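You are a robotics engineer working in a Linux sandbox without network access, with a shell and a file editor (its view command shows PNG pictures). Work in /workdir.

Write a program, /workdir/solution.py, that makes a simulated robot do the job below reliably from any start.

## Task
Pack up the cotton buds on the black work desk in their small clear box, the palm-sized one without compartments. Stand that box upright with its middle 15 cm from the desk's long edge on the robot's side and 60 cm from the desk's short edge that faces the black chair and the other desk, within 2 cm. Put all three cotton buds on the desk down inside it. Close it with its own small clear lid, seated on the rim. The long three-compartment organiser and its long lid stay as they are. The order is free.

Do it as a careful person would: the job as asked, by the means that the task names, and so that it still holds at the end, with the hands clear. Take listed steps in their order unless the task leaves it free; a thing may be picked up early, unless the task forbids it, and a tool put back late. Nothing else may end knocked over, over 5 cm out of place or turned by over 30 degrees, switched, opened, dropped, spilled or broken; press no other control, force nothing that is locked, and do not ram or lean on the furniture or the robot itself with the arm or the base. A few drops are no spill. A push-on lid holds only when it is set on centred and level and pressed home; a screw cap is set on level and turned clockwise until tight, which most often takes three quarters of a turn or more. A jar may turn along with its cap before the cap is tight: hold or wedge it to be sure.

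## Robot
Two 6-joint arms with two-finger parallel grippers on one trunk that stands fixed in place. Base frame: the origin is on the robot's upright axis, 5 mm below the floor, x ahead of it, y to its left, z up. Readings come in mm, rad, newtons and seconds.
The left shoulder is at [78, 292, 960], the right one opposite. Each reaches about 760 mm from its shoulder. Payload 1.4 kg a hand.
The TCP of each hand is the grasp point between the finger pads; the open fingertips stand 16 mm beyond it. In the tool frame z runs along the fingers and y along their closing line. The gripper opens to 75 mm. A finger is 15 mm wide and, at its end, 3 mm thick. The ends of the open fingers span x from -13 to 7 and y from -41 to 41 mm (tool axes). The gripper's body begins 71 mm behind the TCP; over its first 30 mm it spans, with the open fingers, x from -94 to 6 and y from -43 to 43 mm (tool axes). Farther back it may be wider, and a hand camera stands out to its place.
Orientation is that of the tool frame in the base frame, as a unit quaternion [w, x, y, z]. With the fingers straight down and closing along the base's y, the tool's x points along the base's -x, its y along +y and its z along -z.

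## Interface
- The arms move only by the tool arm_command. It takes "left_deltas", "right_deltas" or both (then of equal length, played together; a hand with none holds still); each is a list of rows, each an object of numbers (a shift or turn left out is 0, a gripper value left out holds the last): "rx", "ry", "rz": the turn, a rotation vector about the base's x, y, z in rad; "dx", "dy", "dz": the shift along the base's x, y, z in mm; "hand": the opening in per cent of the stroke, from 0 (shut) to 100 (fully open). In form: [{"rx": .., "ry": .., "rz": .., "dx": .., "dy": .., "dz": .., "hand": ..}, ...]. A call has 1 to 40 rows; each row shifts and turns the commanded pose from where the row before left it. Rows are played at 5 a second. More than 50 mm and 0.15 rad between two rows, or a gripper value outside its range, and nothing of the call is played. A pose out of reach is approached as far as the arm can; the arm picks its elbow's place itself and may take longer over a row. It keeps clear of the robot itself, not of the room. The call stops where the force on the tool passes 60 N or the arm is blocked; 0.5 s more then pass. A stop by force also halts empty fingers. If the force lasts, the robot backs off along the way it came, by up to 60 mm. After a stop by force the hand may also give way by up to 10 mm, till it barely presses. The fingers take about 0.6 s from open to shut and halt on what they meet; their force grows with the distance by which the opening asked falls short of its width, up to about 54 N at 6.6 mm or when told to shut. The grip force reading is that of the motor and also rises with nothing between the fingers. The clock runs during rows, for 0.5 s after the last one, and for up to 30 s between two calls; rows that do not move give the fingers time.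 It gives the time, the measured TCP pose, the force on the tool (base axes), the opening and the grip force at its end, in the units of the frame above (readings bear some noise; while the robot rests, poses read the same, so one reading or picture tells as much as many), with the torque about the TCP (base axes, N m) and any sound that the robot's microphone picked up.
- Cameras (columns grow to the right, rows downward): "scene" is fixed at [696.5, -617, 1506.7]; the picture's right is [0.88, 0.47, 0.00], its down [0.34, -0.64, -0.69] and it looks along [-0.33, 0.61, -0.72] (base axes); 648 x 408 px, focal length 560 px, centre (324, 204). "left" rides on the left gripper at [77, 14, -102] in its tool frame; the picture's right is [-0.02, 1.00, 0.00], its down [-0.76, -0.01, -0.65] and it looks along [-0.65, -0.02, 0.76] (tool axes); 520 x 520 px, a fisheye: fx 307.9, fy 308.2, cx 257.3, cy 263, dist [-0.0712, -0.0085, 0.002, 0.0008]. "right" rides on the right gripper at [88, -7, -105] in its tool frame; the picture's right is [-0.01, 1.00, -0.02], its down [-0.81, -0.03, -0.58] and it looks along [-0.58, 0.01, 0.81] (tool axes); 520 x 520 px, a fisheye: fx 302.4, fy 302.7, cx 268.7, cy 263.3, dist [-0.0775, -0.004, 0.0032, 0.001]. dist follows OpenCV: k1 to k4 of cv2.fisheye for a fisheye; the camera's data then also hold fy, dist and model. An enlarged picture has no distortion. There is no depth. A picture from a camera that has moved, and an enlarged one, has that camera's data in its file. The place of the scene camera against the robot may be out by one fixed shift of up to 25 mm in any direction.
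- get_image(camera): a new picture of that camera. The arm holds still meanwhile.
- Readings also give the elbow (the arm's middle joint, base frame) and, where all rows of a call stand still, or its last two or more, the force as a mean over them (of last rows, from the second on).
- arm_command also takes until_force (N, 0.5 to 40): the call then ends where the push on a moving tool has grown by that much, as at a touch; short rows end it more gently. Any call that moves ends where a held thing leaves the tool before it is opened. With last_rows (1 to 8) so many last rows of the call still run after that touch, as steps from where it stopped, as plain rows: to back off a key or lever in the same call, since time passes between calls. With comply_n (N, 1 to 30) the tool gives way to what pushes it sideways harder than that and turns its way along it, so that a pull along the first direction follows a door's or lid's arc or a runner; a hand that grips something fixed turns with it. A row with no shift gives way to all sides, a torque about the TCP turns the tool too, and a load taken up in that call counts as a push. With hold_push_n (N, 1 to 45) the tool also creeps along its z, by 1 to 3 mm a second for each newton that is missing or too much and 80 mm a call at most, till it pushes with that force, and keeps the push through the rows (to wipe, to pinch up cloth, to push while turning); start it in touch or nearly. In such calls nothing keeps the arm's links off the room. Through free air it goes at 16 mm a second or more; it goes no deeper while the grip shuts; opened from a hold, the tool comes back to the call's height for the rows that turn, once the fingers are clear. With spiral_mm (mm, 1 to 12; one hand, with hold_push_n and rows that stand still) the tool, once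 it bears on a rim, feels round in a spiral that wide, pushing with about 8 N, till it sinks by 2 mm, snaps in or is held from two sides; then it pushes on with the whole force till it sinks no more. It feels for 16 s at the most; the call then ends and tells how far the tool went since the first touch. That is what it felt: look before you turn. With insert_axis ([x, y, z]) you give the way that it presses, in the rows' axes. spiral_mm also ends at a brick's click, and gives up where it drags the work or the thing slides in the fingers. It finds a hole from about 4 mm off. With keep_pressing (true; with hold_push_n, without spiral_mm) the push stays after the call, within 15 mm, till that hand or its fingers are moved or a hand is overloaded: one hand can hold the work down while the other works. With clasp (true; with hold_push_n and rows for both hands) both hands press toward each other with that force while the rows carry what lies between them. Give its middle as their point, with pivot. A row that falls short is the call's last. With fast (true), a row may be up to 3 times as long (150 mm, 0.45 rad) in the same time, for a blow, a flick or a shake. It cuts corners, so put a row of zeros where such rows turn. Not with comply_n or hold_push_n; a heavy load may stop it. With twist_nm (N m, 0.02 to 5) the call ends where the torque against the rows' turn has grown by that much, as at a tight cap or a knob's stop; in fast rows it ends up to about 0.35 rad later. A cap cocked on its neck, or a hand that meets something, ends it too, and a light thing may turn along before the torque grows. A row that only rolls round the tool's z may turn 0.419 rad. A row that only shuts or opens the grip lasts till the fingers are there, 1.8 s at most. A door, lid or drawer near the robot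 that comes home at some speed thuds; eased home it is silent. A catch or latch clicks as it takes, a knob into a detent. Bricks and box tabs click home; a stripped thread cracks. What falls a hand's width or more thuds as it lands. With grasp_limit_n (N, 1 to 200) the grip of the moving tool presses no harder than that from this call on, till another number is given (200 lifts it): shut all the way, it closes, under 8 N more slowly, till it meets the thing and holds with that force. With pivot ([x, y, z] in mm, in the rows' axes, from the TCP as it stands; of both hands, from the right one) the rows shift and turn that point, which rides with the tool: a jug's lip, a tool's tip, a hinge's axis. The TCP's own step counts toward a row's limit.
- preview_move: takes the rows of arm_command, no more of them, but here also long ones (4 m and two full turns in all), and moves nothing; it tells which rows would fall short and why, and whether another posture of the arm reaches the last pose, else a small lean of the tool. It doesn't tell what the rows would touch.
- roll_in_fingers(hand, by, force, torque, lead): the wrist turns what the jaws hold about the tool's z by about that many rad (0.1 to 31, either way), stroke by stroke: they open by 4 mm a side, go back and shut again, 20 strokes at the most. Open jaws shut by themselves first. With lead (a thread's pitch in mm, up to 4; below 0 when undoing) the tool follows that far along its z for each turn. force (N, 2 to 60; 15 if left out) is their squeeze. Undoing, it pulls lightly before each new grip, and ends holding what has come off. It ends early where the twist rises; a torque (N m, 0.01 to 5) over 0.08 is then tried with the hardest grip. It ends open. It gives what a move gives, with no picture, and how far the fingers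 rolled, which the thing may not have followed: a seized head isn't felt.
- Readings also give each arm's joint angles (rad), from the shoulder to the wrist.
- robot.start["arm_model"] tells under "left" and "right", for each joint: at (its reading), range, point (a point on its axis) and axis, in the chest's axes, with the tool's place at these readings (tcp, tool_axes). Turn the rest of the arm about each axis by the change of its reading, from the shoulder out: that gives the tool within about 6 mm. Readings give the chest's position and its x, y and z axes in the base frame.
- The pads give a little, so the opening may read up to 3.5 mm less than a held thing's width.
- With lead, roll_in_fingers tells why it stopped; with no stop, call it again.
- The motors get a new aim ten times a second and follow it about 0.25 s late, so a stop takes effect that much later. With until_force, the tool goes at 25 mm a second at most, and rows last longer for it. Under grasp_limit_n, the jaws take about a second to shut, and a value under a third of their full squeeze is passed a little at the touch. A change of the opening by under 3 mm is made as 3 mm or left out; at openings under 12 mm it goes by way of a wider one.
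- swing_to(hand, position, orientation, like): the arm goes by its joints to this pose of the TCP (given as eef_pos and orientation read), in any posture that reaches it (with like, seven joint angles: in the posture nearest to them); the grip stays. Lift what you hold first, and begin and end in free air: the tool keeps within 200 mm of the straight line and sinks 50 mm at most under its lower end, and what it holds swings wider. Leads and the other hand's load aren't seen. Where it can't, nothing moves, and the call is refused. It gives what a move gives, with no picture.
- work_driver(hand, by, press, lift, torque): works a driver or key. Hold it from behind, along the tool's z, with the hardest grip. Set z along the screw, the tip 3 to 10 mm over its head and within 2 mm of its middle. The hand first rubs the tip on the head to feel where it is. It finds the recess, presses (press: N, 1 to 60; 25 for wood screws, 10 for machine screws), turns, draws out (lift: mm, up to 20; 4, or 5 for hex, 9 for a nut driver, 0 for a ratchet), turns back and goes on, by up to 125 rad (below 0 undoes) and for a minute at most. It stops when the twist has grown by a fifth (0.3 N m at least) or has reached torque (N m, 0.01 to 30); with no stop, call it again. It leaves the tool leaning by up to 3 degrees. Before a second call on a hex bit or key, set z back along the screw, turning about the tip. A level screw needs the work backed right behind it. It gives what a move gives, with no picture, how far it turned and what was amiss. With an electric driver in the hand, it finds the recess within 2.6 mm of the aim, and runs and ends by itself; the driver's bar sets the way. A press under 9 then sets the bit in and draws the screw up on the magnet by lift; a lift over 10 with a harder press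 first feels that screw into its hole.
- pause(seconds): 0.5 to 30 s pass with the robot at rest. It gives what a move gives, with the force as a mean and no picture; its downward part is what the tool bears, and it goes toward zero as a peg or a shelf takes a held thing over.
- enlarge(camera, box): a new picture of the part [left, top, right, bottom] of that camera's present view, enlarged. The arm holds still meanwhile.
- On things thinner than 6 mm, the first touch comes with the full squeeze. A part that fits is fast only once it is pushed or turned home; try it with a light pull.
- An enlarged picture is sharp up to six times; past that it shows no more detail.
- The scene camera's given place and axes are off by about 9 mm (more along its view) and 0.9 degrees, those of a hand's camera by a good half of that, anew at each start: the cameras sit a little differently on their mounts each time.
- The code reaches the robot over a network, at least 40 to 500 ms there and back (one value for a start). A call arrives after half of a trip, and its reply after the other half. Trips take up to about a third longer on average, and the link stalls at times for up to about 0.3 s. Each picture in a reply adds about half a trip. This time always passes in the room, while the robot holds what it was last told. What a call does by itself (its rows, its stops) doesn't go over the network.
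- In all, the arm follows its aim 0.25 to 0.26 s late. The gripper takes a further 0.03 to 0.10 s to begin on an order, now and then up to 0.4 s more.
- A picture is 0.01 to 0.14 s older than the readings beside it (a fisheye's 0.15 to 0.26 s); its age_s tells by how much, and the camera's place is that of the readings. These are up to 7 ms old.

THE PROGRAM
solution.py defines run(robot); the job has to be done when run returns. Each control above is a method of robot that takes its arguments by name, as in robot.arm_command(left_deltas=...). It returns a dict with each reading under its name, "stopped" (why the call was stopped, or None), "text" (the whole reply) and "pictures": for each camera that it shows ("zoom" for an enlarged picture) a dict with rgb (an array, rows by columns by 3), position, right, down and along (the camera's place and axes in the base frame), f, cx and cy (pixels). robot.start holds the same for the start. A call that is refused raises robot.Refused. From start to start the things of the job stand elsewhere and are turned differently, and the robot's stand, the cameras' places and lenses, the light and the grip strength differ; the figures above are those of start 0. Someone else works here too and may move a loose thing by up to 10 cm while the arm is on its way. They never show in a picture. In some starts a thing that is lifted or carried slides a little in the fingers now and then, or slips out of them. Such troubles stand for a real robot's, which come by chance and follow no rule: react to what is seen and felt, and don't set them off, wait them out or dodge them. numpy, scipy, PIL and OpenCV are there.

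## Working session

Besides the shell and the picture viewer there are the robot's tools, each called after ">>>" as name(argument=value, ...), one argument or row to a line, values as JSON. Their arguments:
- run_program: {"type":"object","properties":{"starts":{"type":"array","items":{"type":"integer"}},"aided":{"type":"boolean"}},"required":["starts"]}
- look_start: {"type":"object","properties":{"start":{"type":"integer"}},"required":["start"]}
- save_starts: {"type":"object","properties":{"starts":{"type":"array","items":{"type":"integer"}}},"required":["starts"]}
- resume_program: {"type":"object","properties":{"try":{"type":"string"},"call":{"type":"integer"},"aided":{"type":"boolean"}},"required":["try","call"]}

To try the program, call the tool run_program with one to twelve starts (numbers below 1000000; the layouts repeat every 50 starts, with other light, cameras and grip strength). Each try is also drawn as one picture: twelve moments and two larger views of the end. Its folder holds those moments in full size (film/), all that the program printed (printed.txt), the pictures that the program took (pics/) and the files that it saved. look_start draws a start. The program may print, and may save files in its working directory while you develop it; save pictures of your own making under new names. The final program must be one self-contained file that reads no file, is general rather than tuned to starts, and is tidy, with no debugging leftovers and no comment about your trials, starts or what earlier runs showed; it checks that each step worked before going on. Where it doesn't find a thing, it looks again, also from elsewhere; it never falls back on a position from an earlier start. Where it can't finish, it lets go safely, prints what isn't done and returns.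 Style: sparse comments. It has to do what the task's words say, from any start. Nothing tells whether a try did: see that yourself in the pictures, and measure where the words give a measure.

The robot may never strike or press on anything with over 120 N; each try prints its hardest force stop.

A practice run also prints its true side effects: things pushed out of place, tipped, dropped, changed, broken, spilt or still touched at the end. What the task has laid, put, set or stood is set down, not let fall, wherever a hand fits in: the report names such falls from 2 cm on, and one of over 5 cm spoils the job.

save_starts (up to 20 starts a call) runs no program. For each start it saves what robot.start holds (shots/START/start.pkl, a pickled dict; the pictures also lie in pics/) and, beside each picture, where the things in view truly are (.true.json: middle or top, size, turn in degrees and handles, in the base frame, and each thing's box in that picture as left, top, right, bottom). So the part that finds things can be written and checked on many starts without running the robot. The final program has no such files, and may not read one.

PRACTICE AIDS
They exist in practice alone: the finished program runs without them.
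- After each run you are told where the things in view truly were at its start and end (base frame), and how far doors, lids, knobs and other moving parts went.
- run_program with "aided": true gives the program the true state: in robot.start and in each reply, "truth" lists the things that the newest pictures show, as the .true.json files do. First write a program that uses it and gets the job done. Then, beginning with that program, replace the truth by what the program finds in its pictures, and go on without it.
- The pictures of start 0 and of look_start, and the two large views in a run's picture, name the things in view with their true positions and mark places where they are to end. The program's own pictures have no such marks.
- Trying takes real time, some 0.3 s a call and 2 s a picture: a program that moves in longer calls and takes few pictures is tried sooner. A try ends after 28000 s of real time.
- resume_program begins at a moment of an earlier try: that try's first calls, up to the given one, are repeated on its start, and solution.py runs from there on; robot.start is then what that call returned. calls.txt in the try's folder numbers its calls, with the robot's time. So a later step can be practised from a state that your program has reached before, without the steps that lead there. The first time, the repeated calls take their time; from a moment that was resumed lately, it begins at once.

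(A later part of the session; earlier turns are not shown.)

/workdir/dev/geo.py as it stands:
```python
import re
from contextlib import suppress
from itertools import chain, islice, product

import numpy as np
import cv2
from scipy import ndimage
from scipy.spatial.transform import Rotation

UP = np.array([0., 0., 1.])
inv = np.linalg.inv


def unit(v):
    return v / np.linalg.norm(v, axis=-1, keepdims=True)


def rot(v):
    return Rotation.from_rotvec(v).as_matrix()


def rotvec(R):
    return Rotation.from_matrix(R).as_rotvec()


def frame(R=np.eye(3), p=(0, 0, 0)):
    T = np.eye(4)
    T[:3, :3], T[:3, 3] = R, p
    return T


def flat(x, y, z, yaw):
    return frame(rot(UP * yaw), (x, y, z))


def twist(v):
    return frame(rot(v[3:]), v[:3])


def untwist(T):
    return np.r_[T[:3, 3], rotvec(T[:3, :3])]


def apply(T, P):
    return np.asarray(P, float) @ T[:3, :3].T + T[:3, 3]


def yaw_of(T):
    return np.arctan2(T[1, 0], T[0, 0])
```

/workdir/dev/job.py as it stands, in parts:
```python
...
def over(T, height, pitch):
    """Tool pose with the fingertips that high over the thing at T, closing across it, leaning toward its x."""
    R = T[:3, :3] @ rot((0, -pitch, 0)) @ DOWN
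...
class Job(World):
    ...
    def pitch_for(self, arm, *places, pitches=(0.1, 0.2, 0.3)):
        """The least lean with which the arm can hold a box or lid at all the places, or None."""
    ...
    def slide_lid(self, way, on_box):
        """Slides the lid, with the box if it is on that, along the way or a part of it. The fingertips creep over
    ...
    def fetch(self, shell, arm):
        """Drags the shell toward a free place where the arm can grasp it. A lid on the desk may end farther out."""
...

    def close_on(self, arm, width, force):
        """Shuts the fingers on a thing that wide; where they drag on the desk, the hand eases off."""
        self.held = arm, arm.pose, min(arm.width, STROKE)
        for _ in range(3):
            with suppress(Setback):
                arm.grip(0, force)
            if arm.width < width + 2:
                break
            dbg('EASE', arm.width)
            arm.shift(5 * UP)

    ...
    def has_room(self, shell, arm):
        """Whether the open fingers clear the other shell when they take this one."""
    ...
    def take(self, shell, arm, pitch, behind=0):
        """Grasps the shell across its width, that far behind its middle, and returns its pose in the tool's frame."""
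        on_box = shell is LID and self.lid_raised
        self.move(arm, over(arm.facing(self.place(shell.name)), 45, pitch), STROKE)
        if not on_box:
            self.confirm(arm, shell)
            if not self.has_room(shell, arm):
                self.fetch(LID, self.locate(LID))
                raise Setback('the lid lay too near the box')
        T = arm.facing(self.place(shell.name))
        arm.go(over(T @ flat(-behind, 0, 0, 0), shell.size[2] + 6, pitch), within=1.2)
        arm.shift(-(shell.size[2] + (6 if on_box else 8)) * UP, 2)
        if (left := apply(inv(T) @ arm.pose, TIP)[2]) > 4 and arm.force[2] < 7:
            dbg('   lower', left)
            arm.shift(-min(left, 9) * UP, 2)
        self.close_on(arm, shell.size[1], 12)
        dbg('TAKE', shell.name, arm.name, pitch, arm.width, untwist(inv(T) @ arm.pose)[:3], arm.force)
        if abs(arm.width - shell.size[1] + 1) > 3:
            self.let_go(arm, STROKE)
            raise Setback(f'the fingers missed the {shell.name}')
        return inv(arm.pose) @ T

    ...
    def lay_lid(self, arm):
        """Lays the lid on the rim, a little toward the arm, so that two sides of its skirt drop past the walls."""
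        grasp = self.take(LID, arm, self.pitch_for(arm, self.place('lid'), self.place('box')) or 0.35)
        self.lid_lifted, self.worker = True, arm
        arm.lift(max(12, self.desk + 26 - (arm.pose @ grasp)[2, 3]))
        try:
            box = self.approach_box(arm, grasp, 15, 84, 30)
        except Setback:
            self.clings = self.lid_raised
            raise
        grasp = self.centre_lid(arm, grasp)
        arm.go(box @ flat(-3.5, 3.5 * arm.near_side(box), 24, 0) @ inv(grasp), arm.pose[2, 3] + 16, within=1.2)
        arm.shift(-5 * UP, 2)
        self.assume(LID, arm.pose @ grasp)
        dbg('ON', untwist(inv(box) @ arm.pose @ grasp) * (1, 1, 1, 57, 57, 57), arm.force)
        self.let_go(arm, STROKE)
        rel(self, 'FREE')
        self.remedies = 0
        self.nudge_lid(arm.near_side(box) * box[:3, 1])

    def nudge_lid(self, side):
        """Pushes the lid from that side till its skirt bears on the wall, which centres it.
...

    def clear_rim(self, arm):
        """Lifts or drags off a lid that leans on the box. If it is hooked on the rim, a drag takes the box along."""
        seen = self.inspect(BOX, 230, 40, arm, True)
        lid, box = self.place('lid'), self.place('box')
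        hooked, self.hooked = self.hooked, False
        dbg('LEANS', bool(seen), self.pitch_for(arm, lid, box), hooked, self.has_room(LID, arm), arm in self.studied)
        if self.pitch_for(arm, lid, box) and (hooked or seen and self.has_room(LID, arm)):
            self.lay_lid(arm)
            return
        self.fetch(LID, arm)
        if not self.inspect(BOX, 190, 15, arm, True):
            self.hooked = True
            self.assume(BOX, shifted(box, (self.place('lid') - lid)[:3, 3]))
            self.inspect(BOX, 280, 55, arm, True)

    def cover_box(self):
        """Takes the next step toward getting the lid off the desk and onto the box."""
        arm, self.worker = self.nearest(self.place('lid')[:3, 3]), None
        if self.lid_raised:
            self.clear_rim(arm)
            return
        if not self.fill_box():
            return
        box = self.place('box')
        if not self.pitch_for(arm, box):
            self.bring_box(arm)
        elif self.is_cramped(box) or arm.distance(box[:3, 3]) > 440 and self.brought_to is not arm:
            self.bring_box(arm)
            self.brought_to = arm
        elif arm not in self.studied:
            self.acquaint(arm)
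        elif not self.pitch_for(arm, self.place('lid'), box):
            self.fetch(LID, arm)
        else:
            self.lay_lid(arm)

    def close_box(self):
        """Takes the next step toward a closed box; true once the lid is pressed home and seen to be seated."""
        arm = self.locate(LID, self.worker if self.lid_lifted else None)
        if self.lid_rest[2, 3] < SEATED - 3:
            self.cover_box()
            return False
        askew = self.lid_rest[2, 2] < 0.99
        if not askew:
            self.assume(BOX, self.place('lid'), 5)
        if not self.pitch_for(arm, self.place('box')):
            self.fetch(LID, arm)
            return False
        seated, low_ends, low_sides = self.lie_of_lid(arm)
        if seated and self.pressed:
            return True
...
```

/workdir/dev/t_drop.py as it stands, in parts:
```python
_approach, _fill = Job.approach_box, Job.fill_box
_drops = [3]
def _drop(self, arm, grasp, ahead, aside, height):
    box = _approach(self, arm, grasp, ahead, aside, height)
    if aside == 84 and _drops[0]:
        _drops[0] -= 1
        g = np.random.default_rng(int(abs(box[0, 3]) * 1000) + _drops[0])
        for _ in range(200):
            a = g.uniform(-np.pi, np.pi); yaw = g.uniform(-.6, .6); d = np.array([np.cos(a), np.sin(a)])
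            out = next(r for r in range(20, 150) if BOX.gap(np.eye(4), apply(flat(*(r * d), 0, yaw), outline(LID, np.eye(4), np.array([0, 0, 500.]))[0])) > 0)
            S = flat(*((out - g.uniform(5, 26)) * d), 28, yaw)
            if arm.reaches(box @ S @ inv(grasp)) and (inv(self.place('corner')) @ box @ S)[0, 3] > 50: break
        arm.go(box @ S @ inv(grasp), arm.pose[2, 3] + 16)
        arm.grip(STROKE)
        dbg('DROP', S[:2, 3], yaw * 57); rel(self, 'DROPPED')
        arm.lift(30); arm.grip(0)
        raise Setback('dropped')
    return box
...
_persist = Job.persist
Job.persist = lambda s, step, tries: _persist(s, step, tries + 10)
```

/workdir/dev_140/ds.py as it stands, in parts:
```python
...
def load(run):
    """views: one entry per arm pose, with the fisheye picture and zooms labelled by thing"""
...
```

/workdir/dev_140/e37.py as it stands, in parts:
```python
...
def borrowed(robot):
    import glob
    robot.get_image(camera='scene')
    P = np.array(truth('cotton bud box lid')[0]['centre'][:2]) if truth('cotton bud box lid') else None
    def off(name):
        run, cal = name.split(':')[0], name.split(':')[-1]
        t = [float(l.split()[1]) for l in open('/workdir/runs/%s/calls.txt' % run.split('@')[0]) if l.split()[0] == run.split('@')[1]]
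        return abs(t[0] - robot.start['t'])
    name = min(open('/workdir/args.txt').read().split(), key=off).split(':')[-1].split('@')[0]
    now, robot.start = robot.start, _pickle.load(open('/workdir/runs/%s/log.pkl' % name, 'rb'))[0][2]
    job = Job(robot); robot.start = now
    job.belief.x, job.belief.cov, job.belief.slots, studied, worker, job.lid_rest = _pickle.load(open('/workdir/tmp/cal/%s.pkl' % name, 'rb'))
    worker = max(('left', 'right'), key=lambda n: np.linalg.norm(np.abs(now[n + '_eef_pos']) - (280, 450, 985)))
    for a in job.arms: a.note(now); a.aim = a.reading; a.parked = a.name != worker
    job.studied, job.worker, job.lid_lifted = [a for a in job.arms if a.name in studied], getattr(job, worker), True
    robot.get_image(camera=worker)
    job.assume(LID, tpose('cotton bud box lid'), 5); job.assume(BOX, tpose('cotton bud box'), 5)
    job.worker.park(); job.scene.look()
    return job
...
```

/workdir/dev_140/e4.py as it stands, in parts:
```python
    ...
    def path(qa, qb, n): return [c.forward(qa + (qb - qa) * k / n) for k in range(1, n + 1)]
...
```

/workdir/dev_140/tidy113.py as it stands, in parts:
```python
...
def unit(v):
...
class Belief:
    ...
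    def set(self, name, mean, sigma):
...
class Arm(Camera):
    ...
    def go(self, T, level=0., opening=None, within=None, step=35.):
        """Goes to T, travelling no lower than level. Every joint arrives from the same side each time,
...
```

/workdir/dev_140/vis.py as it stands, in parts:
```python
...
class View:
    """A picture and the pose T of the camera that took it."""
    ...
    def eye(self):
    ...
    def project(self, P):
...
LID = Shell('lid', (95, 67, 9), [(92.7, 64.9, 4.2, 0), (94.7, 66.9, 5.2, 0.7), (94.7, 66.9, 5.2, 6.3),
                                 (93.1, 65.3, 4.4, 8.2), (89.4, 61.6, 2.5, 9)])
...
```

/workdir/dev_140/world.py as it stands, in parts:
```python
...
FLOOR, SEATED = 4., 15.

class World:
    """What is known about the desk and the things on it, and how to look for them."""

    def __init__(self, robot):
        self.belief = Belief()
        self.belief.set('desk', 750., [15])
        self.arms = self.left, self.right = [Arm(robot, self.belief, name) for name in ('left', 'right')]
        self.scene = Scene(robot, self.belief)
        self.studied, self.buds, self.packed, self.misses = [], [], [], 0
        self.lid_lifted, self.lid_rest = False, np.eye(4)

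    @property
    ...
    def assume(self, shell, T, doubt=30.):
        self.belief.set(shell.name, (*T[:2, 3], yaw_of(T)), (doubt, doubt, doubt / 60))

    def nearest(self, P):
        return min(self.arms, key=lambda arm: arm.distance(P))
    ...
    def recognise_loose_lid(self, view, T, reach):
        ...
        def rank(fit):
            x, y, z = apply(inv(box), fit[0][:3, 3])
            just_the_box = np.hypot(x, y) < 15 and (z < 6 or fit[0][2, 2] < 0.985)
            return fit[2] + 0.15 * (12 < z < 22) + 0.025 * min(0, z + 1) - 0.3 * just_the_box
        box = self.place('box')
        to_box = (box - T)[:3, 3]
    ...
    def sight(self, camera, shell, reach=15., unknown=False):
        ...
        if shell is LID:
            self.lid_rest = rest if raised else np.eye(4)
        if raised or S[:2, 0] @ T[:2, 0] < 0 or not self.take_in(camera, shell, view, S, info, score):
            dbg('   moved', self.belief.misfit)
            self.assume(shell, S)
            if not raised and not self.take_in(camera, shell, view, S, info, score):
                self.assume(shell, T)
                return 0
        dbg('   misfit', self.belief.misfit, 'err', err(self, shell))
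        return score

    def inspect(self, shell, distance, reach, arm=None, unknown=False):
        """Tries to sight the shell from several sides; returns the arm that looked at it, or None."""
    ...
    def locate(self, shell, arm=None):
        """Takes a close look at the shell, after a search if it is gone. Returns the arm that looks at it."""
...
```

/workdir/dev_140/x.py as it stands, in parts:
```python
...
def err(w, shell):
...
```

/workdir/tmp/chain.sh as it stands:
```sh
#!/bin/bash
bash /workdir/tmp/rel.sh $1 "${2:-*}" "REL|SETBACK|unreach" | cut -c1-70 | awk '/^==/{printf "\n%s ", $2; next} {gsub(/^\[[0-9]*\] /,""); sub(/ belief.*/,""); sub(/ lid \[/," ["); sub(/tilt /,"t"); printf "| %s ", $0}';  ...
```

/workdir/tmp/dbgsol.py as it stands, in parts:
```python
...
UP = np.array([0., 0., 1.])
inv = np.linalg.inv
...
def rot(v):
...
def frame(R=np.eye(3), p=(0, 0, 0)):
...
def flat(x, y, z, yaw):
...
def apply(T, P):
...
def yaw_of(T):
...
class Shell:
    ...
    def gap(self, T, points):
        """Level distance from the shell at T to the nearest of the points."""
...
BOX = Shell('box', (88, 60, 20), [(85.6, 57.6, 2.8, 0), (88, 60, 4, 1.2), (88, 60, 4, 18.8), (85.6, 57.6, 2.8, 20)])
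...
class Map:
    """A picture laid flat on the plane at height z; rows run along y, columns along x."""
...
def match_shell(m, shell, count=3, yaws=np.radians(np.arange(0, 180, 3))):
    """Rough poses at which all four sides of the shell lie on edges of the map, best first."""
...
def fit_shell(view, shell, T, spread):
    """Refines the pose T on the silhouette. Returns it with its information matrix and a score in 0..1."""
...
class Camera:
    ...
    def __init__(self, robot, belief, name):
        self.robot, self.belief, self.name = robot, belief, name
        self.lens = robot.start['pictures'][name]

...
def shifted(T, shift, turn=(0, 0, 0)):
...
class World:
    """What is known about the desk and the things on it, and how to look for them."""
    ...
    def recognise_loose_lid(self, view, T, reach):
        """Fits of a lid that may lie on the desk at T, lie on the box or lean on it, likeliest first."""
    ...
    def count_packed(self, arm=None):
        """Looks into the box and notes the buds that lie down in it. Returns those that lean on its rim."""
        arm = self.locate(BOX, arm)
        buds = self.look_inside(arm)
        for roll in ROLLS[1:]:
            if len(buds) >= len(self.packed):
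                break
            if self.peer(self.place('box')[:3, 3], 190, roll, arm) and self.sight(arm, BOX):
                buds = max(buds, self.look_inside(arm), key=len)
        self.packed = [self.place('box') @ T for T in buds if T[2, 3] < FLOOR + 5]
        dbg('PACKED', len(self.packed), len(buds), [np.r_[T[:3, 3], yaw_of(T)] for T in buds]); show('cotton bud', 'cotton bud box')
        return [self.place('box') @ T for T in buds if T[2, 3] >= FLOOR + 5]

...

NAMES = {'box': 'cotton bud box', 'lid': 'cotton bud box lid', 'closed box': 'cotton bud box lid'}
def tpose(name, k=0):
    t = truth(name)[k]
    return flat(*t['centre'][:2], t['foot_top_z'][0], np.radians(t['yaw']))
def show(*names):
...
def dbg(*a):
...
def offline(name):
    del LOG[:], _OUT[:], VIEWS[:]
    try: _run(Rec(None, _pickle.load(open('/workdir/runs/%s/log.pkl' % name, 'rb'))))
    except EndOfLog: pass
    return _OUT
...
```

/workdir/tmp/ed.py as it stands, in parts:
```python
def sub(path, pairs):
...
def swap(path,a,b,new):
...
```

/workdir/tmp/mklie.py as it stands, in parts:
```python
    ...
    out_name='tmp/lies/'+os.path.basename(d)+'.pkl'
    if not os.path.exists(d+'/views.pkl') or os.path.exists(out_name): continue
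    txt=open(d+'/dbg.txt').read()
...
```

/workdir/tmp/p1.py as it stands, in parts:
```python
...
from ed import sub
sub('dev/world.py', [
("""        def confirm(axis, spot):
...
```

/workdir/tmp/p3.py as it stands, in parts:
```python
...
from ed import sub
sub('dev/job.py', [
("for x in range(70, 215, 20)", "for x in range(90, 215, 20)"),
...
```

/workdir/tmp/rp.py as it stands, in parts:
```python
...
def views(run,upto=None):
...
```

```bash
cd /workdir && for s in 2004 2011 2016 2019 2022 2025 2034; do echo "=== $s"; grep -E "\] (REL DROPPED|LEANS|SETBACK|TAKE|DRAG|LIE|ON |TRUE bud box lid)" runs/143_start$s/dbg.txt | grep -v "SETBACK dropped" | awk '/DROP/{f=1} /\] ON /{exit} f' | sed 's/belief.*//; s/  */ /g' | cut -c1-110 | head -50; done; sed -n '/^def ring/,/^class Map/p' dev/vis.py
```

```text
=== 2004
[76] REL DROPPED box [475.0, -326.0] -1.0 lid [ 44. -70. -6.] 0.0 tilt 0 [0. 9.] 
[103] DRAG right 0.1 0.0 [ 537.82 -397.32] [ 506.38 -387.39] 0
[111] TRUE bud box lid [489.0, -389.0, 752.0] 179.0 0 [748.0, 757.0]
[111] SETBACK the lid lay too near the box
[119] LIE 0.45 8.89 [ 0.15 -0.16 57. ]
[130] LEANS True 0.1 False False True
[130] DRAG right 0.1 0.0 [ 505.48 -386.45] [ 486.98 -383.97] 0
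[137] TRUE bud box lid [470.0, -387.0, 752.0] 179.0 0 [748.0, 757.0]
[147] LIE 7.37 14.73 [-0.37 -5.78 56.64]
[151] TAKE lid right 0.1 2.4 [ 0.21 -1.78 13.52] [-1.3 0.4 1.1]
[153] SETBACK the fingers missed the lid
[163] TAKE lid right 0.1 66.7 [ 0.59 -1.38 17.71] [ 3.5 -0.3 3.6]
[169] REL DROPPED box [474.0, -361.0] -2.0 lid [-29. 91. -6.] -22.0 tilt 0 [0. 9.] 
[198] TAKE lid right 0.1 66.7 [ 0.55 -0.47 17.75] [1.8 0.4 3.3]
[204] REL DROPPED box [474.0, -360.0] -2.0 lid [-20. -78. -6.] -13.0 tilt 0 [0. 9.] 
[235] DRAG right 0.1 0.0 [ 461.65 -449.04] [ 454.81 -393.02] 0
[243] TRUE bud box lid [449.0, -385.0, 752.0] 167.0 0 [748.0, 757.0]
[243] SETBACK the lid lay too near the box
[251] DRAG right 0.1 0.0 [ 467.95 -381.02] [ 447.1 -379.36] 0
[257] TRUE bud box lid [428.0, -381.0, 752.0] 167.0 0 [748.0, 757.0]
[257] SETBACK the lid lay too near the box
[265] DRAG right 0.1 0.0 [ 418.97 -378.99] [ 439.19 -379.2 ] 0
[271] TRUE bud box lid [446.0, -385.0, 752.0] 167.0 0 [748.0, 757.0]
[271] SETBACK the lid lay too near the box
[279] LIE 12.3 16.83 [-2.71 -9.25 56.11]
[283] TAKE lid right 0.1 0.0 [-0.76 -3.49 13.98] [-4.3 0.8 0.7]
[285] SETBACK the fingers missed the lid
[299] TAKE lid right 0.1 66.7 [ 0.21 -1.06 18.2 ] [-2.1 -0.1 3.6]
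=== 2011
[206] REL DROPPED box [450.0, 48.0] 2.0 lid [182. 54. -8.] -26.0 tilt 0 [0. 9.] 
[233] LIE 24.73 12.35 [10.04 -7.2 55.67]
[237] TAKE lid left 0.35 66.8 [-1.92 -3.89 19.56] [-1.2 -1.6 1.9]
[245] REL DROPPED box [446.0, 198.0] 2.0 lid [ 71. -35. 3.] 8.0 tilt 12 [ 0. 33.] 
[260] DRAG left 0.1 0.0 [483.84 137.66] [490.49 94.78] 0
[266] TRUE bud box lid [517.0, 163.0, 776.0] -170.0 12 [760.0, 793.0]
[266] SETBACK the lid lay too near the box
[280] TAKE lid left 0.1 66.5 [ 0.06 1.53 17.48] [-6.2 2.3 2.5]
[288] REL DROPPED box [446.0, 198.0] 2.0 lid [ 71. -35. 3.] 8.0 tilt 12 [ 0. 33.] 
[311] LEANS True 0.1 False False True
[311] DRAG left 0.1 0.0 [410.2 155.92] [447.79 72.34] 0
[318] TRUE bud box lid [411.0, 141.0, 776.0] 150.0 21 [760.0, 792.0]
[331] TAKE lid left 0.1 66.5 [ 1.07 0.42 18.22] [-0.5 0.1 3. ]
=== 2016
[74] REL DROPPED box [462.0, -169.0] -1.0 lid [-28. -62. 5.] -29.0 tilt 18 [ 0. 30.] 
[97] LEANS True 0.1 False False True
[97] DRAG right 0.1 0.0 [ 426.88 -214.53] [ 442.3 -249.26] 0
[104] TRUE bud box lid [446.0, -261.0, 764.0] -20.0 0 [759.0, 768.0]
[115] TAKE lid right 0.1 66.7 [ 0.11 -0.31 18.67] [-1.8 -1.1 4.7]
[121] REL DROPPED box [466.0, -174.0] -8.0 lid [ 76. -72. 5.] -3.0 tilt 13 [ 0. 30.] 
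[134] LEANS True 0.3 False True True
[141] TAKE lid right 0.3 66.7 [ 2.1 1.05 15.4 ] [1.7 0.2 1.7]
[147] REL DROPPED box [470.0, -164.0] -10.0 lid [-21. 57. 5.] 26.0 tilt 18 [ 0. 30.] 
[174] LEANS True 0.1 False False True
[174] DRAG right 0.1 0.0 [ 448.83 -119.38] [441.4 -36.93] 0
[181] TRUE bud box lid [449.0, -102.0, 774.0] 16.0 18 [759.0, 789.0]
[191] LIE 22.4 11.6 [-4.63 17.9 53.92]
[217] LIE 4.77 12.95 [ 0.16 3.36 56.9 ]
[221] TAKE lid right 0.1 65.7 [ 0.79 1.25 14.52] [-3.7 -1. 1.7]
=== 2019
[116] REL DROPPED box [433.0, -189.0] 1.0 lid [-30. -54. 5.] -8.0 tilt 18 [ 0. 30.] 
[139] LEANS True 0.1 False False True
[139] DRAG right 0.1 0.0 [ 395.93 -231.4 ] [ 428.41 -295.59] 0
[152] TRUE bud box lid [439.0, -305.0, 773.0] -12.0 18 [758.0, 788.0]
[164] LEANS True 0.1 True False True
[169] TAKE lid right 0.1 67.0 [ 2.47 -3.78 21.12] [-3.5 1.3 8.7]
[175] REL DROPPED box [469.0, -243.0] 4.0 lid [ 10. -50. 5.] 11.0 tilt 19 [ 0. 30.] 
[191] TAKE lid right 0.1 66.6 [ 0.02 -0.12 18.33] [-3.8 -1.2 4. ]
[197] REL DROPPED box [472.0, -182.0] -9.0 lid [-30. 77. 5.] -19.0 tilt 13 [ 0. 30.] 
[220] LEANS True 0.1 False False True
[220] DRAG right 0.1 0.0 [ 439.66 -122.94] [448.99 -61.65] 0
[227] TRUE bud box lid [456.0, -58.0, 763.0] -26.0 0 [758.0, 767.0]
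[241] TAKE lid right 0.1 66.8 [-0.39 0.7 18.18] [4.1 1.4 3.2]
=== 2022
[97] REL DROPPED box [451.0, -193.0] 0.0 lid [ 64. -58. 5.] 2.0 tilt 18 [ 0. 30.] 
[120] LEANS True 0.1 False True True
[127] TAKE lid right 0.1 0.0 [ 4.29 -6.42 18.49] [-0.6 -0.5 3.7]
[129] SETBACK the fingers missed the lid
[139] TAKE lid right 0.1 66.5 [ 1.51 -0.41 17.97] [-2.8 -0.2 2.8]
[145] REL DROPPED box [444.0, -172.0] 11.0 lid [ 29. -66. 5.] -12.0 tilt 18 [ 0. 29.] 
[160] DRAG right 0.1 0.0 [ 471.84 -230.17] [ 468.33 -278.43] 0
[172] TRUE bud box lid [472.0, -286.0, 757.0] 1.0 0 [752.0, 761.0]
[172] SETBACK the lid lay too near the box
[181] TAKE lid right 0.1 66.5 [ 1.38 0.5 17.85] [2.6 1.4 4.6]
[187] REL DROPPED box [444.0, -172.0] 11.0 lid [ 89. -40. 5.] -15.0 tilt 13 [ 0. 30.] 
[212] LEANS True 0.3 False True True
[219] TAKE lid right 0.3 66.8 [-0.28 0.02 17.01] [-6.4 -0.8 0.5]
=== 2025
[161] REL DROPPED box [455.0, 225.0] 3.0 lid [-24. -68. 6.] 30.0 tilt 13 [ 0. 32.] 
[184] LEANS True 0.1 False False True
[184] DRAG left 0.1 0.0 [424. 166.25] [454.38 94.08] 0
[191] TRUE bud box lid [458.0, 94.0, 750.0] -150.0 0 [746.0, 755.0]
[202] TAKE lid left 0.1 66.8 [ 0.98 0.02 17.27] [ 2. -1.5 3.6]
[208] REL DROPPED box [457.0, 238.0] 14.0 lid [ 45. -82. -6.] -25.0 tilt 0 [0. 9.] 
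[224] TAKE lid left 0.1 66.5 [ 0.51 1.3 17.05] [-2.5 0.6 3.9]
[230] REL DROPPED box [457.0, 238.0] 14.0 lid [73. 54. 5.] -18.0 tilt 11 [ 0. 31.] 
[253] LEANS True 0.2 False True True
[257] TAKE lid left 0.2 66.8 [ 0.97 2.67 13.77] [-4.6 -0.3 0.7]
=== 2034
[75] REL DROPPED box [425.0, -91.0] 4.0 lid [-9. 64. 6.] -25.0 tilt 14 [ 0. 32.] 
[98] LEANS True 0.1 False False True
[98] DRAG left 0.1 0.0 [413.39 -40.68] [417.25 -2.88] 0
[107] TRUE bud box lid [420.0, 5.0, 746.0] -14.0 0 [742.0, 751.0]
[125] TAKE box right 0.1 59.8 [ 2.42 -2.12 17.43] [-2.3 -1.2 4.8]
[130] TRUE bud box lid [421.0, 6.0, 746.0] -13.0 0 [742.0, 751.0]
[153] LIE 11.38 9.97 [ 2.26 -6.9 56.54]
[154] SETBACK a pose was out of reach
[177] SETBACK the box was moved
[186] LIE 11.6 9.46 [ 2.23 -7.17 56.5 ]
[209] SETBACK the box was moved
[218] LIE 8.61 10.03 [ 1.81 -5.03 56.75]
[219] SETBACK a pose was out of reach
[246] SETBACK the box was moved
[280] SETBACK the box was moved
[283] DRAG right 0.1 0.0 [434.79 -83.66] [434.57 15.14] 0
[290] TRUE bud box lid [394.0, 50.0, 746.0] 18.0 0 [742.0, 751.0]
[299] LIE 15.31 21.84 [ 2.42 7.53 56.45]
[329] SETBACK the lid was lost from sight
[351] DRAG left 0.1 0.0 [387.79 43.95] [426.65 101.15] 0
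[364] TRUE bud box lid [427.0, 102.0, 746.0] 19.0 0 [742.0, 751.0]
[364] SETBACK the lid lay too near the box
[380] TAKE box left 0.1 59.8 [ 1.78 -2.27 17.82] [ 1.3 -2.6 3.6]
[385] TRUE bud box lid [427.0, 102.0, 746.0] 19.0 0 [742.0, 751.0]
[401] TAKE lid left 0.1 66.7 [ 1.94 -0.82 18.08] [ 2.4 -0.8 4.7]
[407] REL DROPPED box [419.0, -34.0] 3.0 lid [28. 68. 5.] 7.0 tilt 17 [ 0. 29.] 
[424] LIE 14.13 12.35 [-1.7 9.26 55.78]
[449] LIE 15.96 13.51 [ 2.59 8.85 56.25]
[454] TAKE lid left 0.2 66.7 [-0.54 -0.42 18.13] [-2.3 1.4 2. ]
[460] REL DROPPED box [419.0, -36.0] 2.0 lid [56. 56. 5.] -8.0 tilt 18 [ 0. 29.] 
[477] DRAG left 0.1 1.4 [477.83 31.81] [476.69 81.33] 0
[487] TRUE bud box lid [476.0, 89.0, 746.0] -2.0 0 [742.0, 751.0]
[487] SETBACK the lid lay too near the box
[499] TAKE lid left 0.1 66.7 [ 2. -0.66 18.15] [-1.4 -0.3 2.4]
def ring(length, width, radius, z):
    points = []
    for k, (sx, sy) in enumerate(((1, 1), (-1, 1), (-1, -1), (1, -1))):
        a = (k + np.linspace(0, 1, 5)) * np.pi / 2
        points.append(np.c_[sx * (length / 2 - radius) + radius * np.cos(a),
                            sy * (width / 2 - radius) + radius * np.sin(a), np.full(5, z)])
    return np.vstack(points)


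class Shell:
    """Outer shape of the box or lid: rounded rectangles stacked over the middle of its foot."""

    def __init__(self, name, size, rings):
        self.name, self.size = name, np.array(size, float)
        self.points = np.vstack([ring(*r) for r in rings])
        self.footprint = np.array(list(product(*np.linspace(-self.size[:2], self.size[:2], 7).T / 2, [0])))

    def gap(self, T, points):
        """Level distance from the shell at T to the nearest of the points."""
        outside = abs(apply(inv(T), points)[:, :2]) - self.size[:2] / 2
        return np.linalg.norm(np.maximum(outside, 0), axis=1).min(initial=999)


BOX = Shell('box', (88, 60, 20), [(85.6, 57.6, 2.8, 0), (88, 60, 4, 1.2), (88, 60, 4, 18.8), (85.6, 57.6, 2.8, 20)])
LID = Shell('lid', (95, 67, 9), [(92.7, 64.9, 4.2, 0), (94.7, 66.9, 5.2, 0.7), (94.7, 66.9, 5.2, 6.3),
                                 (93.1, 65.3, 4.4, 8.2), (89.4, 61.6, 2.5, 9)])


def mate(shell):
    return LID if shell is BOX else BOX


def outline(shell, T, eye, spacing=1.5):
    """Points on the silhouette as seen from eye, with its tangents and outward normals."""
    P = apply(T, shell.points)
    w = unit(P.mean(axis=0) - eye)
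    u = unit(np.cross(w, T[:3, 0] + 0.3 * T[:3, 1]))
    rel = (P - eye) @ np.column_stack([u, np.cross(w, u), w])
    hull = P[cv2.convexHull(np.float32(1e3 * rel[:, :2] / rel[:, 2:]), returnPoints=False)[:, 0]]
    hull = np.vstack([hull, hull[:1]])
    arc = np.r_[0, np.cumsum(np.linalg.norm(np.diff(hull, axis=0), axis=1))]
    s = np.arange(spacing / 2, arc[-1], spacing)
    k = np.searchsorted(arc, s) - 1
    tangent = unit(hull[k + 1] - hull[k])
    X = hull[k] + tangent * (s - arc[k])[:, None]
    normal = unit(np.cross(tangent, X - eye))
    return X, tangent, normal * np.sign(np.sum(normal * (X - P.mean(axis=0)), axis=1))[:, None]


class Map:
```

```bash
cd /workdir && nproc && sed -n '/^class Map/,/^def stroke/p' dev/vis.py && cat > tmp/leanset.py <<'EOF'
import sys,pickle,glob; sys.path.insert(0,'/workdir/tmp')
import dbgsol as S, numpy as np
D=[]
for run in sorted(glob.glob('runs/143_*')):
    L=pickle.load(open(run+'/log.pkl','rb')); V=pickle.load(open(run+'/views.pkl','rb'))
    lines=open(run+'/dbg.txt').read().split('\n')
    first=next(int(l[1:l.index(']')]) for l in lines if '] DROP' in l)
    last=next((int(l[1:l.index(']')]) for l in lines if '] ON' in l),9999)
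    looks={int(l[1:l.index(']')]):l.split()[2] for l in lines if '] see ' in l and l.split()[3]=='lid'}
    tr={}; seen={}
    for i,(n,k,r) in enumerate(L):
        for t in r.get('truth',[]): tr[t['name']]=t
        if first<i<last and i in looks and i in V:
            B,Ld=tr['cotton bud box'],tr['cotton bud box lid']; pic=r['pictures']['zoom']; v=S.View(pic,V[i])
            T=S.flat(*Ld['centre'][:2],B['foot_top_z'][0],np.radians(Ld['yaw']))
            uv=v.project(S.apply(T,S.LID.points)); h,w=v.grey.shape
            if uv.min()<0 or uv[:,0].max()>w or uv[:,1].max()>h: continue
            key=(tuple(Ld['centre']),); seen[key]=seen.get(key,0)+1
            if seen[key]>5: continue
            D.append(dict(id=run[-4:]+'/%d'%i,cam=looks[i],pic=pic,eye=V[i],lid=T,tilt=Ld['tilt'],foot=Ld['foot_top_z'][0]-B['foot_top_z'][0],box=S.flat(*B['centre'][:2],B['foot_top_z'][0],np.radians(B['yaw'])),run=run,i=i))
    # offset between belief and truth from the last box sighting before the drops
    e=[l for l in lines if 'misfit' in l and 'err [' in l and int(l[1:l.index(']')])<first][-1]
    off=np.array(e[e.index('err [')+5:e.rindex(']')].split(),float)[:3]
    for d in D:
        if d['run']==run:
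            for k in('lid','box'): d[k]=S.shifted(d[k],off)
    print(run,off,len(D))
pickle.dump(D,open('tmp/leanset.pkl','wb'))
print(sum(d['tilt']>5 for d in D),len(D))
EOF
time python3 tmp/leanset.py
```

```text
2
class Map:
    """A picture laid flat on the plane at height z; rows run along y, columns along x."""

    def __init__(self, view, z, lo, hi, step):
        self.view, self.z, self.lo, self.step = view, z, np.array(lo, float), step
        x, y = np.meshgrid(np.arange(lo[0], hi[0], step), np.arange(lo[1], hi[1], step))
        self.P = np.dstack([x, y, np.full_like(x, z, float)])
        self.rgb, self.valid = view.sample(self.P, view.rgb, 0.45 * step)
        self.grey = self.rgb.mean(axis=2)

    def at(self, image, xy):
        pix = ((xy - self.lo) / self.step).astype(np.float32)
        return cv2.remap(image, pix, None, cv2.INTER_LINEAR)


def stroke(length, angle):
runs/143_start2001 [-2.05  0.67 -1.63] 29
runs/143_start2004 [ 5.31  2.39 -1.79] 65
runs/143_start2008 [-0.39  1.13 -1.16] 81
runs/143_start2011 [-110.16  -36.9    -1.93] 88
runs/143_start2016 [-1.18  2.45 -2.93] 106
runs/143_start2019 [ 0.24 -2.8  -1.03] 115
runs/143_start2022 [-2.67 -0.82 -1.09] 126
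runs/143_start2025 [-2.28 -3.12 -1.23] 134
runs/143_start2034 [-0.99  0.32 -0.87] 169
runs/143_start2039 [-0.08 -1.32 -1.6 ] 197
85 197
real	0m4.176s
user	0m3.506s
sys	0m0.713s
```

```bash
cd /workdir && cat > tmp/leanev.py <<'EOF'
import os; os.environ['OMP_NUM_THREADS']='1'; os.environ['OPENBLAS_NUM_THREADS']='1'
import sys,pickle; sys.path.insert(0,'/workdir/tmp')
from dbgsol import *
import dbgsol, time
from multiprocessing import Pool
cv2.setNumThreads(1)
D=[d for d in pickle.load(open('tmp/leanset.pkl','rb')) if not d['id'].startswith('2011')]
class W:
    def __init__(s,box): s.box=box; s.desk=box[2,3]
    def place(s,n): return s.box
def leaning(T,k):
    turn=flat(0,0,0,k*np.pi/2); half=LID.size[k%2]/2
    return T@turn@frame(rot((0,-np.arcsin(10.7/half),0)),10.7*UP)@inv(turn)
def allfits(view,T,box,reach):
    m=Map(view,T[2,3]+5,T[:2,3]-65-reach,T[:2,3]+65+reach,2.)
    out=[]; spread=(8,8,1.5,.03,.03,.1)
    for match,G in match_shell(m,LID,2)+[(0,T)]:
        G=flat(*G[:2,3],T[2,3],yaw_of(G))
        for k,S in [(-1,G)]+[(k,leaning(G,k)) for k in range(4)]:
            P=apply(S,LID.footprint)
            if k>=0 and BOX.gap(box,P[P[:,2]>box[2,3]+19])>10: continue
            f=fit_shell(view,LID,fit_shell(view,LID,S,spread)[0],spread)
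            out.append((k,match,f[0],f[2]))
    return out
def one(d):
    g=np.random.default_rng(d['i']); T=d['lid']@flat(*g.normal(0,8,2),0,g.normal(0,.15)); v=View(d['pic'],d['eye'])
    old=World.recognise_loose_lid(W(d['box']),v,T,22); t=time.time()
    new=allfits(v,T,d['box'],22)
    return [(f[0],f[2]) for f in old],new,time.time()-t
if __name__=='__main__':
    R=Pool(2).map(one,D); pickle.dump(R,open('tmp/leanres.pkl','wb')); print(np.mean([r[2] for r in R]))
EOF
time python3 tmp/leanev.py
cat > tmp/leanshow.py <<'EOF'
import sys,pickle; sys.path.insert(0,'/workdir/tmp')
from leanev import *
R=pickle.load(open('tmp/leanres.pkl','rb'))
def desc(d,S,s):
    e=np.linalg.norm((S-d['lid'])[:2,3]); tilt=np.degrees(np.arccos(S[2,2])); z=S[2,3]-d['lid'][2,3]
    ok=e<7 and abs(tilt-d['tilt'])<6 and (z>6)==(d['tilt']>5 or d['foot']>5)
    return ok,'%s e%3.0f t%3.0f z%3.0f s%.2f'%('ok ' if ok else 'BAD',e,tilt,z,s)
from collections import Counter; C=Counter()
for d,(old,new,_) in zip(D,R):
    o=desc(d,*old[0]) if old else (None,'none'+' '*20)
    new=sorted(new,key=lambda f:-f[3]); n=desc(d,*new[0][2:])
    good=[f for f in new if desc(d,*f[2:])[0]]; bad=[f for f in new if not desc(d,*f[2:])[0]]
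    c='lean' if d['tilt']>5 else 'flat'
    C[c,'old',o[0]]+=1; C[c,'new',n[0] if new[0][3]>.5 else None]+=1
    if not n[0] or new[0][3]<.5: print(d['id'],d['cam'][0],'tilt',d['tilt'],d['foot'],'| old',o[1],'| new',n[1],new[0][0],'| best good %.2f'%(good[0][3] if good else 0))
for k in sorted(C,key=str): print(k,C[k])
EOF
python3 tmp/leanshow.py
```

```text
1.722442044709858
2001/267 r tilt 18 0.0 | old ok  e  1 t 22 z 11 s0.76 | new BAD e 63 t  1 z -5 s0.80 -1 | best good 0.75
2004/89 r tilt 0 0.0 | old none                     | new BAD e 36 t 12 z 10 s0.33 0 | best good 0.25
2004/121 r tilt 0 0.0 | old BAD e  2 t  3 z  9 s0.62 | new BAD e 67 t  0 z -0 s0.60 -1 | best good 0.59
2004/128 r tilt 0 0.0 | old BAD e  2 t  7 z 12 s0.62 | new BAD e 65 t  0 z  0 s0.59 -1 | best good 0.58
2004/141 r tilt 0 0.0 | old BAD e  2 t  8 z 13 s0.62 | new BAD e 65 t  1 z  1 s0.59 -1 | best good 0.49
2004/143 r tilt 0 0.0 | old BAD e  2 t  9 z 13 s0.62 | new BAD e  2 t 16 z 16 s0.61 1 | best good 0.56
2004/190 r tilt 0 0.0 | old ok  e  2 t  0 z -1 s0.69 | new BAD e 98 t  0 z  1 s0.73 -1 | best good 0.69
2004/245 r tilt 0 0.0 | old ok  e  1 t  0 z -1 s0.52 | new BAD e  3 t 16 z 16 s0.53 3 | best good 0.52
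2004/251 r tilt 0 0.0 | old ok  e  1 t  1 z -1 s0.51 | new BAD e 68 t  2 z  2 s0.56 -1 | best good 0.52
2004/275 r tilt 0 0.0 | old ok  e  1 t  1 z -1 s0.57 | new BAD e  3 t 15 z 18 s0.57 3 | best good 0.57
2004/291 r tilt 0 0.0 | old BAD e  8 t  0 z -1 s0.72 | new BAD e  8 t  0 z -1 s0.72 -1 | best good 0.00
2025/182 l tilt 13 0.0 | old ok  e  1 t 13 z 11 s0.79 | new BAD e 76 t  4 z -2 s0.74 -1 | best good 0.71
2025/195 l tilt 0 0.0 | old BAD e  7 t  0 z -0 s0.89 | new BAD e  7 t  0 z -0 s0.89 -1 | best good 0.49
2025/249 l tilt 11 0.0 | old ok  e  1 t 12 z 13 s0.78 | new BAD e 87 t 22 z  8 s0.69 1 | best good 0.58
2034/96 r tilt 14 0.0 | old ok  e  0 t 13 z 12 s0.63 | new BAD e 64 t  1 z -1 s0.59 -1 | best good 0.57
2034/113 l tilt 0 0.0 | old BAD e  8 t  2 z -0 s0.67 | new BAD e  8 t  2 z -0 s0.67 -1 | best good 0.00
2034/432 l tilt 10 6.0 | old ok  e  5 t 12 z 16 s0.57 | new BAD e 41 t  4 z  1 s0.66 -1 | best good 0.00
2034/434 l tilt 10 6.0 | old ok  e  4 t 11 z 17 s0.59 | new BAD e 40 t  1 z  2 s0.59 -1 | best good 0.47
2034/441 l tilt 10 6.0 | old ok  e  5 t 12 z 15 s0.59 | new BAD e 43 t  1 z  1 s0.55 -1 | best good 0.00
2034/443 l tilt 10 6.0 | old ok  e  4 t 11 z 17 s0.62 | new ok  e  4 t 12 z 11 s0.48 2 | best good 0.48
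2034/445 l tilt 10 6.0 | old ok  e  4 t 10 z 16 s0.62 | new BAD e  6 t 19 z 12 s0.42 3 | best good 0.25
2034/447 l tilt 10 6.0 | old ok  e  4 t 11 z 17 s0.58 | new BAD e 45 t 22 z  8 s0.52 1 | best good 0.45
2034/449 l tilt 10 6.0 | old ok  e  2 t 11 z 14 s0.66 | new BAD e 46 t  2 z  1 s0.67 -1 | best good 0.41
2039/98 r tilt 12 0.0 | old ok  e  1 t 12 z 11 s0.79 | new BAD e 82 t  3 z -4 s0.75 -1 | best good 0.67
2039/100 r tilt 12 0.0 | old ok  e  0 t 12 z 10 s0.73 | new BAD e 81 t  1 z  1 s0.78 -1 | best good 0.51
2039/341 r tilt 14 0.0 | old ok  e  1 t 13 z 13 s0.80 | new BAD e 69 t  2 z -5 s0.75 -1 | best good 0.62
2039/347 r tilt 14 0.0 | old ok  e  1 t 15 z 12 s0.72 | new BAD e 65 t  2 z -3 s0.77 -1 | best good 0.44
('flat', 'new', None) 1
('flat', 'new', np.False_) 11
('flat', 'new', np.True_) 100
('flat', 'old', None) 1
('flat', 'old', np.False_) 30
('flat', 'old', np.True_) 81
('lean', 'new', None) 2
('lean', 'new', np.False_) 13
('lean', 'new', np.True_) 63
('lean', 'old', np.False_) 1
('lean', 'old', np.True_) 77
real	6m38.866s
user	12m56.543s
sys	0m0.367s
```

```bash
cd /workdir && cat > tmp/leanshow2.py <<'EOF'
import sys,pickle; sys.path.insert(0,'/workdir/tmp')
from leanev import *
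R=pickle.load(open('tmp/leanres.pkl','rb'))
def desc(d,S,s):
    e=np.linalg.norm((S-d['lid'])[:2,3]); tilt=np.degrees(np.arccos(S[2,2])); z=S[2,3]-d['lid'][2,3]
    ok=e<9 and abs(tilt-d['tilt'])<6 and (z>6)==(d['tilt']>5 or d['foot']>5)
    P=apply(inv(d['box'])@S,LID.footprint)
    return ok,'%s e%3.0f t%3.0f z%3.0f s%.2f foot %.0f top %.0f gap %.0f hgap %.0f'%('ok ' if ok else 'BAD',e,tilt,z,s,P[:,2].min(),P[:,2].max(),BOX.gap(d['box'],[S[:3,3]]),BOX.gap(np.eye(4),P[P[:,2]>13]))
def can_rest(box,S):
    P=apply(inv(box)@S,LID.footprint); m=P.mean(axis=0); I=np.eye(4)
    if m[2]<6: return BOX.gap(I,[m])>20
    return BOX.gap(I,[m])<5 or P[:,2].min()<5 and BOX.gap(I,P[P[:,2]>13])<1.5
from collections import Counter; C=Counter()
for d,(old,new,_) in zip(D,R):
    f=[f for f in old if can_rest(d['box'],f[0])]
    n=desc(d,*f[0]) if f else (None,'none')
    c='lean' if d['tilt']>5 else 'flat'; C[c,n[0]]+=1
    if not n[0]: print(d['id'],d['cam'][0],d['tilt'],'gap %.0f'%BOX.gap(d['box'],apply(d['lid'],LID.footprint)),n[1],'||',' | '.join(desc(d,*o)[1] for o in old[:1]),'|| tight %.2f'%max([g[3] for g in new if desc(d,*g[2:])[0]],default=0))
print(C)
EOF
python3 tmp/leanshow2.py
```

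```text
2001/309 r 0 gap 0 BAD e  1 t  6 z  5 s0.67 foot -0 top 11 gap 34 hgap 999 || BAD e  2 t 13 z 18 s0.68 foot 9 top 27 gap 33 hgap 0 || tight 0.66
2004/89 r 0 gap 6 none ||  || tight 0.25
2004/113 r 0 gap 0 none || BAD e  3 t 14 z 15 s0.55 foot 6 top 25 gap 31 hgap 0 || tight 0.58
2004/115 r 0 gap 0 BAD e  2 t  6 z  6 s0.52 foot -0 top 12 gap 32 hgap 999 || BAD e  3 t  4 z 10 s0.61 foot 8 top 13 gap 31 hgap 999 || tight 0.59
2004/121 r 0 gap 0 none || BAD e  2 t  3 z  9 s0.62 foot 8 top 11 gap 31 hgap 999 || tight 0.59
2004/128 r 0 gap 0 none || BAD e  2 t  7 z 12 s0.62 foot 8 top 16 gap 32 hgap 0 || tight 0.58
2004/141 r 0 gap 0 none || BAD e  2 t  8 z 13 s0.62 foot 8 top 18 gap 31 hgap 0 || tight 0.49
2004/143 r 0 gap 0 none || BAD e  2 t  9 z 13 s0.62 foot 8 top 18 gap 31 hgap 0 || tight 0.56
2008/146 r 0 gap 2 BAD e  7 t 13 z 15 s0.61 foot 2 top 28 gap 32 hgap 0 || BAD e  7 t 13 z 15 s0.61 foot 2 top 28 gap 32 hgap 0 || tight 0.62
2008/148 r 0 gap 2 BAD e  7 t 12 z 15 s0.63 foot 3 top 27 gap 31 hgap 0 || BAD e  7 t 12 z 15 s0.63 foot 3 top 27 gap 31 hgap 0 || tight 0.67
2034/180 l 0 gap 0 BAD e 71 t  7 z 15 s0.62 foot 10 top 19 gap 0 hgap 0 || BAD e 71 t  7 z 15 s0.62 foot 10 top 19 gap 0 hgap 0 || tight 0.66
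2034/212 l 0 gap 0 BAD e 77 t  3 z 16 s0.60 foot 13 top 18 gap 0 hgap 0 || BAD e 77 t  3 z 16 s0.60 foot 13 top 18 gap 0 hgap 0 || tight 0.61
Counter({('flat', np.True_): 100, ('lean', np.True_): 78, ('flat', np.False_): 6, ('flat', None): 6})
```

```bash
cd /workdir && python3 - <<'EOF'
import sys; sys.path.insert(0,'tmp')
from ed import sub, swap
sub('dev/world.py',[
('''class World:
''','''def can_rest(T):
    """Whether a lid at T, in the box's frame, lies on the desk, lies on the box or leans on it."""
    box, points = np.eye(4), apply(T, LID.footprint)
    gap = BOX.gap(box, [T[:3, 3]])
    if T[2, 3] < 6:
        return gap > 20
    return gap < 5 or points[:, 2].min() < 5 and BOX.gap(box, points[points[:, 2] > 13]) < 1.5


class World:
'''),
("        self.lid_lifted, self.lid_rest = False, np.eye(4)\n", "        self.box_open, self.lid_lifted, self.lid_rest = False, False, np.eye(4)\n"),
('''            return fit[2] + 0.15 * (12 < z < 22) + 0.025 * min(0, z + 1) - 0.3 * just_the_box
''','''            likely = can_rest(inv(box) @ fit[0]) if self.box_open else 12 < z < 22
            return fit[2] + 0.15 * likely + 0.025 * min(0, z + 1) - 0.3 * just_the_box
'''),
('''        dbg('   misfit', self.belief.misfit, 'err', err(self, shell))
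''','''        self.box_open |= shell is BOX
        dbg('   misfit', self.belief.misfit, 'err', err(self, shell))
'''),
('''        self.belief.set(shell.name, (*T[:2, 3], yaw_of(T)), (doubt, doubt, doubt / 60))
''','''        self.belief.set(shell.name, (*T[:2, 3], yaw_of(T)), (doubt, doubt, doubt / 60))
        self.box_open &= shell is LID
'''),
])
s=open('dev/world.py').read().replace('box_open','box_seen'); open('dev/world.py','w').write(s)
swap('dev/job.py','    def clear_rim(self, arm):','    def cover_box(self):','''    def clear_rim(self, arm):
        """Lifts or drags off a lid that leans on the box. If it is hooked on the rim, a drag takes the box along."""
        self.box_seen = bool(self.inspect(BOX, 230, 40, arm, True))
        lid, box = self.place('lid'), self.place('box')
        dbg('LEANS', self.box_seen, self.pitch_for(arm, lid, box), self.hooked, self.has_room(LID, arm), arm in self.studied)
        if self.pitch_for(arm, lid, box) and (self.hooked or self.has_room(LID, arm)):
            self.hooked = False
            self.lay_lid(arm)
            return
        if self.hooked:
            self.fetch(LID, arm)
        else:
            self.part_lid(arm)
        self.hooked = True
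        if not self.inspect(BOX, 190, 15, arm, True):
            self.assume(BOX, shifted(box, (self.place('lid') - lid)[:3, 3]))
            self.inspect(BOX, 280, 55, arm, True)

''')
sub('dev/job.py',[
('''    def close_on(self, arm, width, force):''','''    def part_lid(self, arm):
        """Drags the lid away from the box, as straight as the free strip of the desk allows."""
        box, P = self.place('box'), self.place('lid')[:3, 3]
        offset = apply(inv(box), P)[:2]
        away = 50 * box[:3, :2] @ unit(offset / BOX.size[:2] ** 2)
        for turn in (0, .5, -.5, 1, -1, 1.4, -1.4):
            way = rot(turn * UP) @ away
            x, y, _ = apply(inv(self.place('corner')), P + way)
            if 65 < x < 240 and 130 < y < 930:
                self.slide_lid(way, False)
                return
        self.fetch(LID, arm)

    def close_on(self, arm, width, force):'''),
("                self.fetch(LID, self.locate(LID))\n","                self.part_lid(self.locate(LID))\n"),
("        arm.go(over(T @ flat(-behind, 0, 0, 0), shell.size[2] + 6, pitch), within=1.2)\n",
 "        arm.go(shifted(over(T @ flat(-behind, 0, 0, 0), 0, pitch), (shell.size[2] + 6) * UP), within=1.2)\n"),
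('''        if self.lid_rest[2, 3] < SEATED - 3:
            self.cover_box()
            return False
        askew =''','''        beside = self.box_seen and BOX.gap(self.place('box'), [self.place('lid')[:3, 3]]) > 5
        if beside or self.lid_rest[2, 3] < SEATED - 3:
            self.cover_box()
            return False
        self.box_seen = False
        askew ='''),
('''        self.remedies = 0
        self.nudge_lid(''','''        self.remedies, self.box_seen = 0, False
        self.nudge_lid('''),
])
EOF
sed -i 's/_drops = \[3\]/_drops = [2]/; s/tries + 10/tries - 4 * (tries == 24)/' dev/t_drop.py
sed -i 's/int(abs(box\[0, 3\]) \* 1000) + _drops\[0\]/int(abs(box[0, 3]) * 1000) + _drops[0] + 1/' dev/t_drop.py
./build.sh x.py job.py t_drop.py; diff dev_140/world.py dev/world.py | head -60
```

```text
11a12,20
> def can_rest(T):
>     """Whether a lid at T, in the box's frame, lies on the desk, lies on the box or leans on it."""
>     box, points = np.eye(4), apply(T, LID.footprint)
>     gap = BOX.gap(box, [T[:3, 3]])
>     if T[2, 3] < 6:
>         return gap > 20
>     return gap < 5 or points[:, 2].min() < 5 and BOX.gap(box, points[points[:, 2] > 13]) < 1.5
> 
> 
21c30
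<         self.lid_lifted, self.lid_rest = False, np.eye(4)
---
>         self.box_seen, self.lid_lifted, self.lid_rest = False, False, np.eye(4)
36a46
>         self.box_seen &= shell is LID
92c102,103
<             return fit[2] + 0.15 * (12 < z < 22) + 0.025 * min(0, z + 1) - 0.3 * just_the_box
---
>             likely = can_rest(inv(box) @ fit[0]) if self.box_seen else 12 < z < 22
>             return fit[2] + 0.15 * likely + 0.025 * min(0, z + 1) - 0.3 * just_the_box
136a148
>         self.box_seen |= shell is BOX
```

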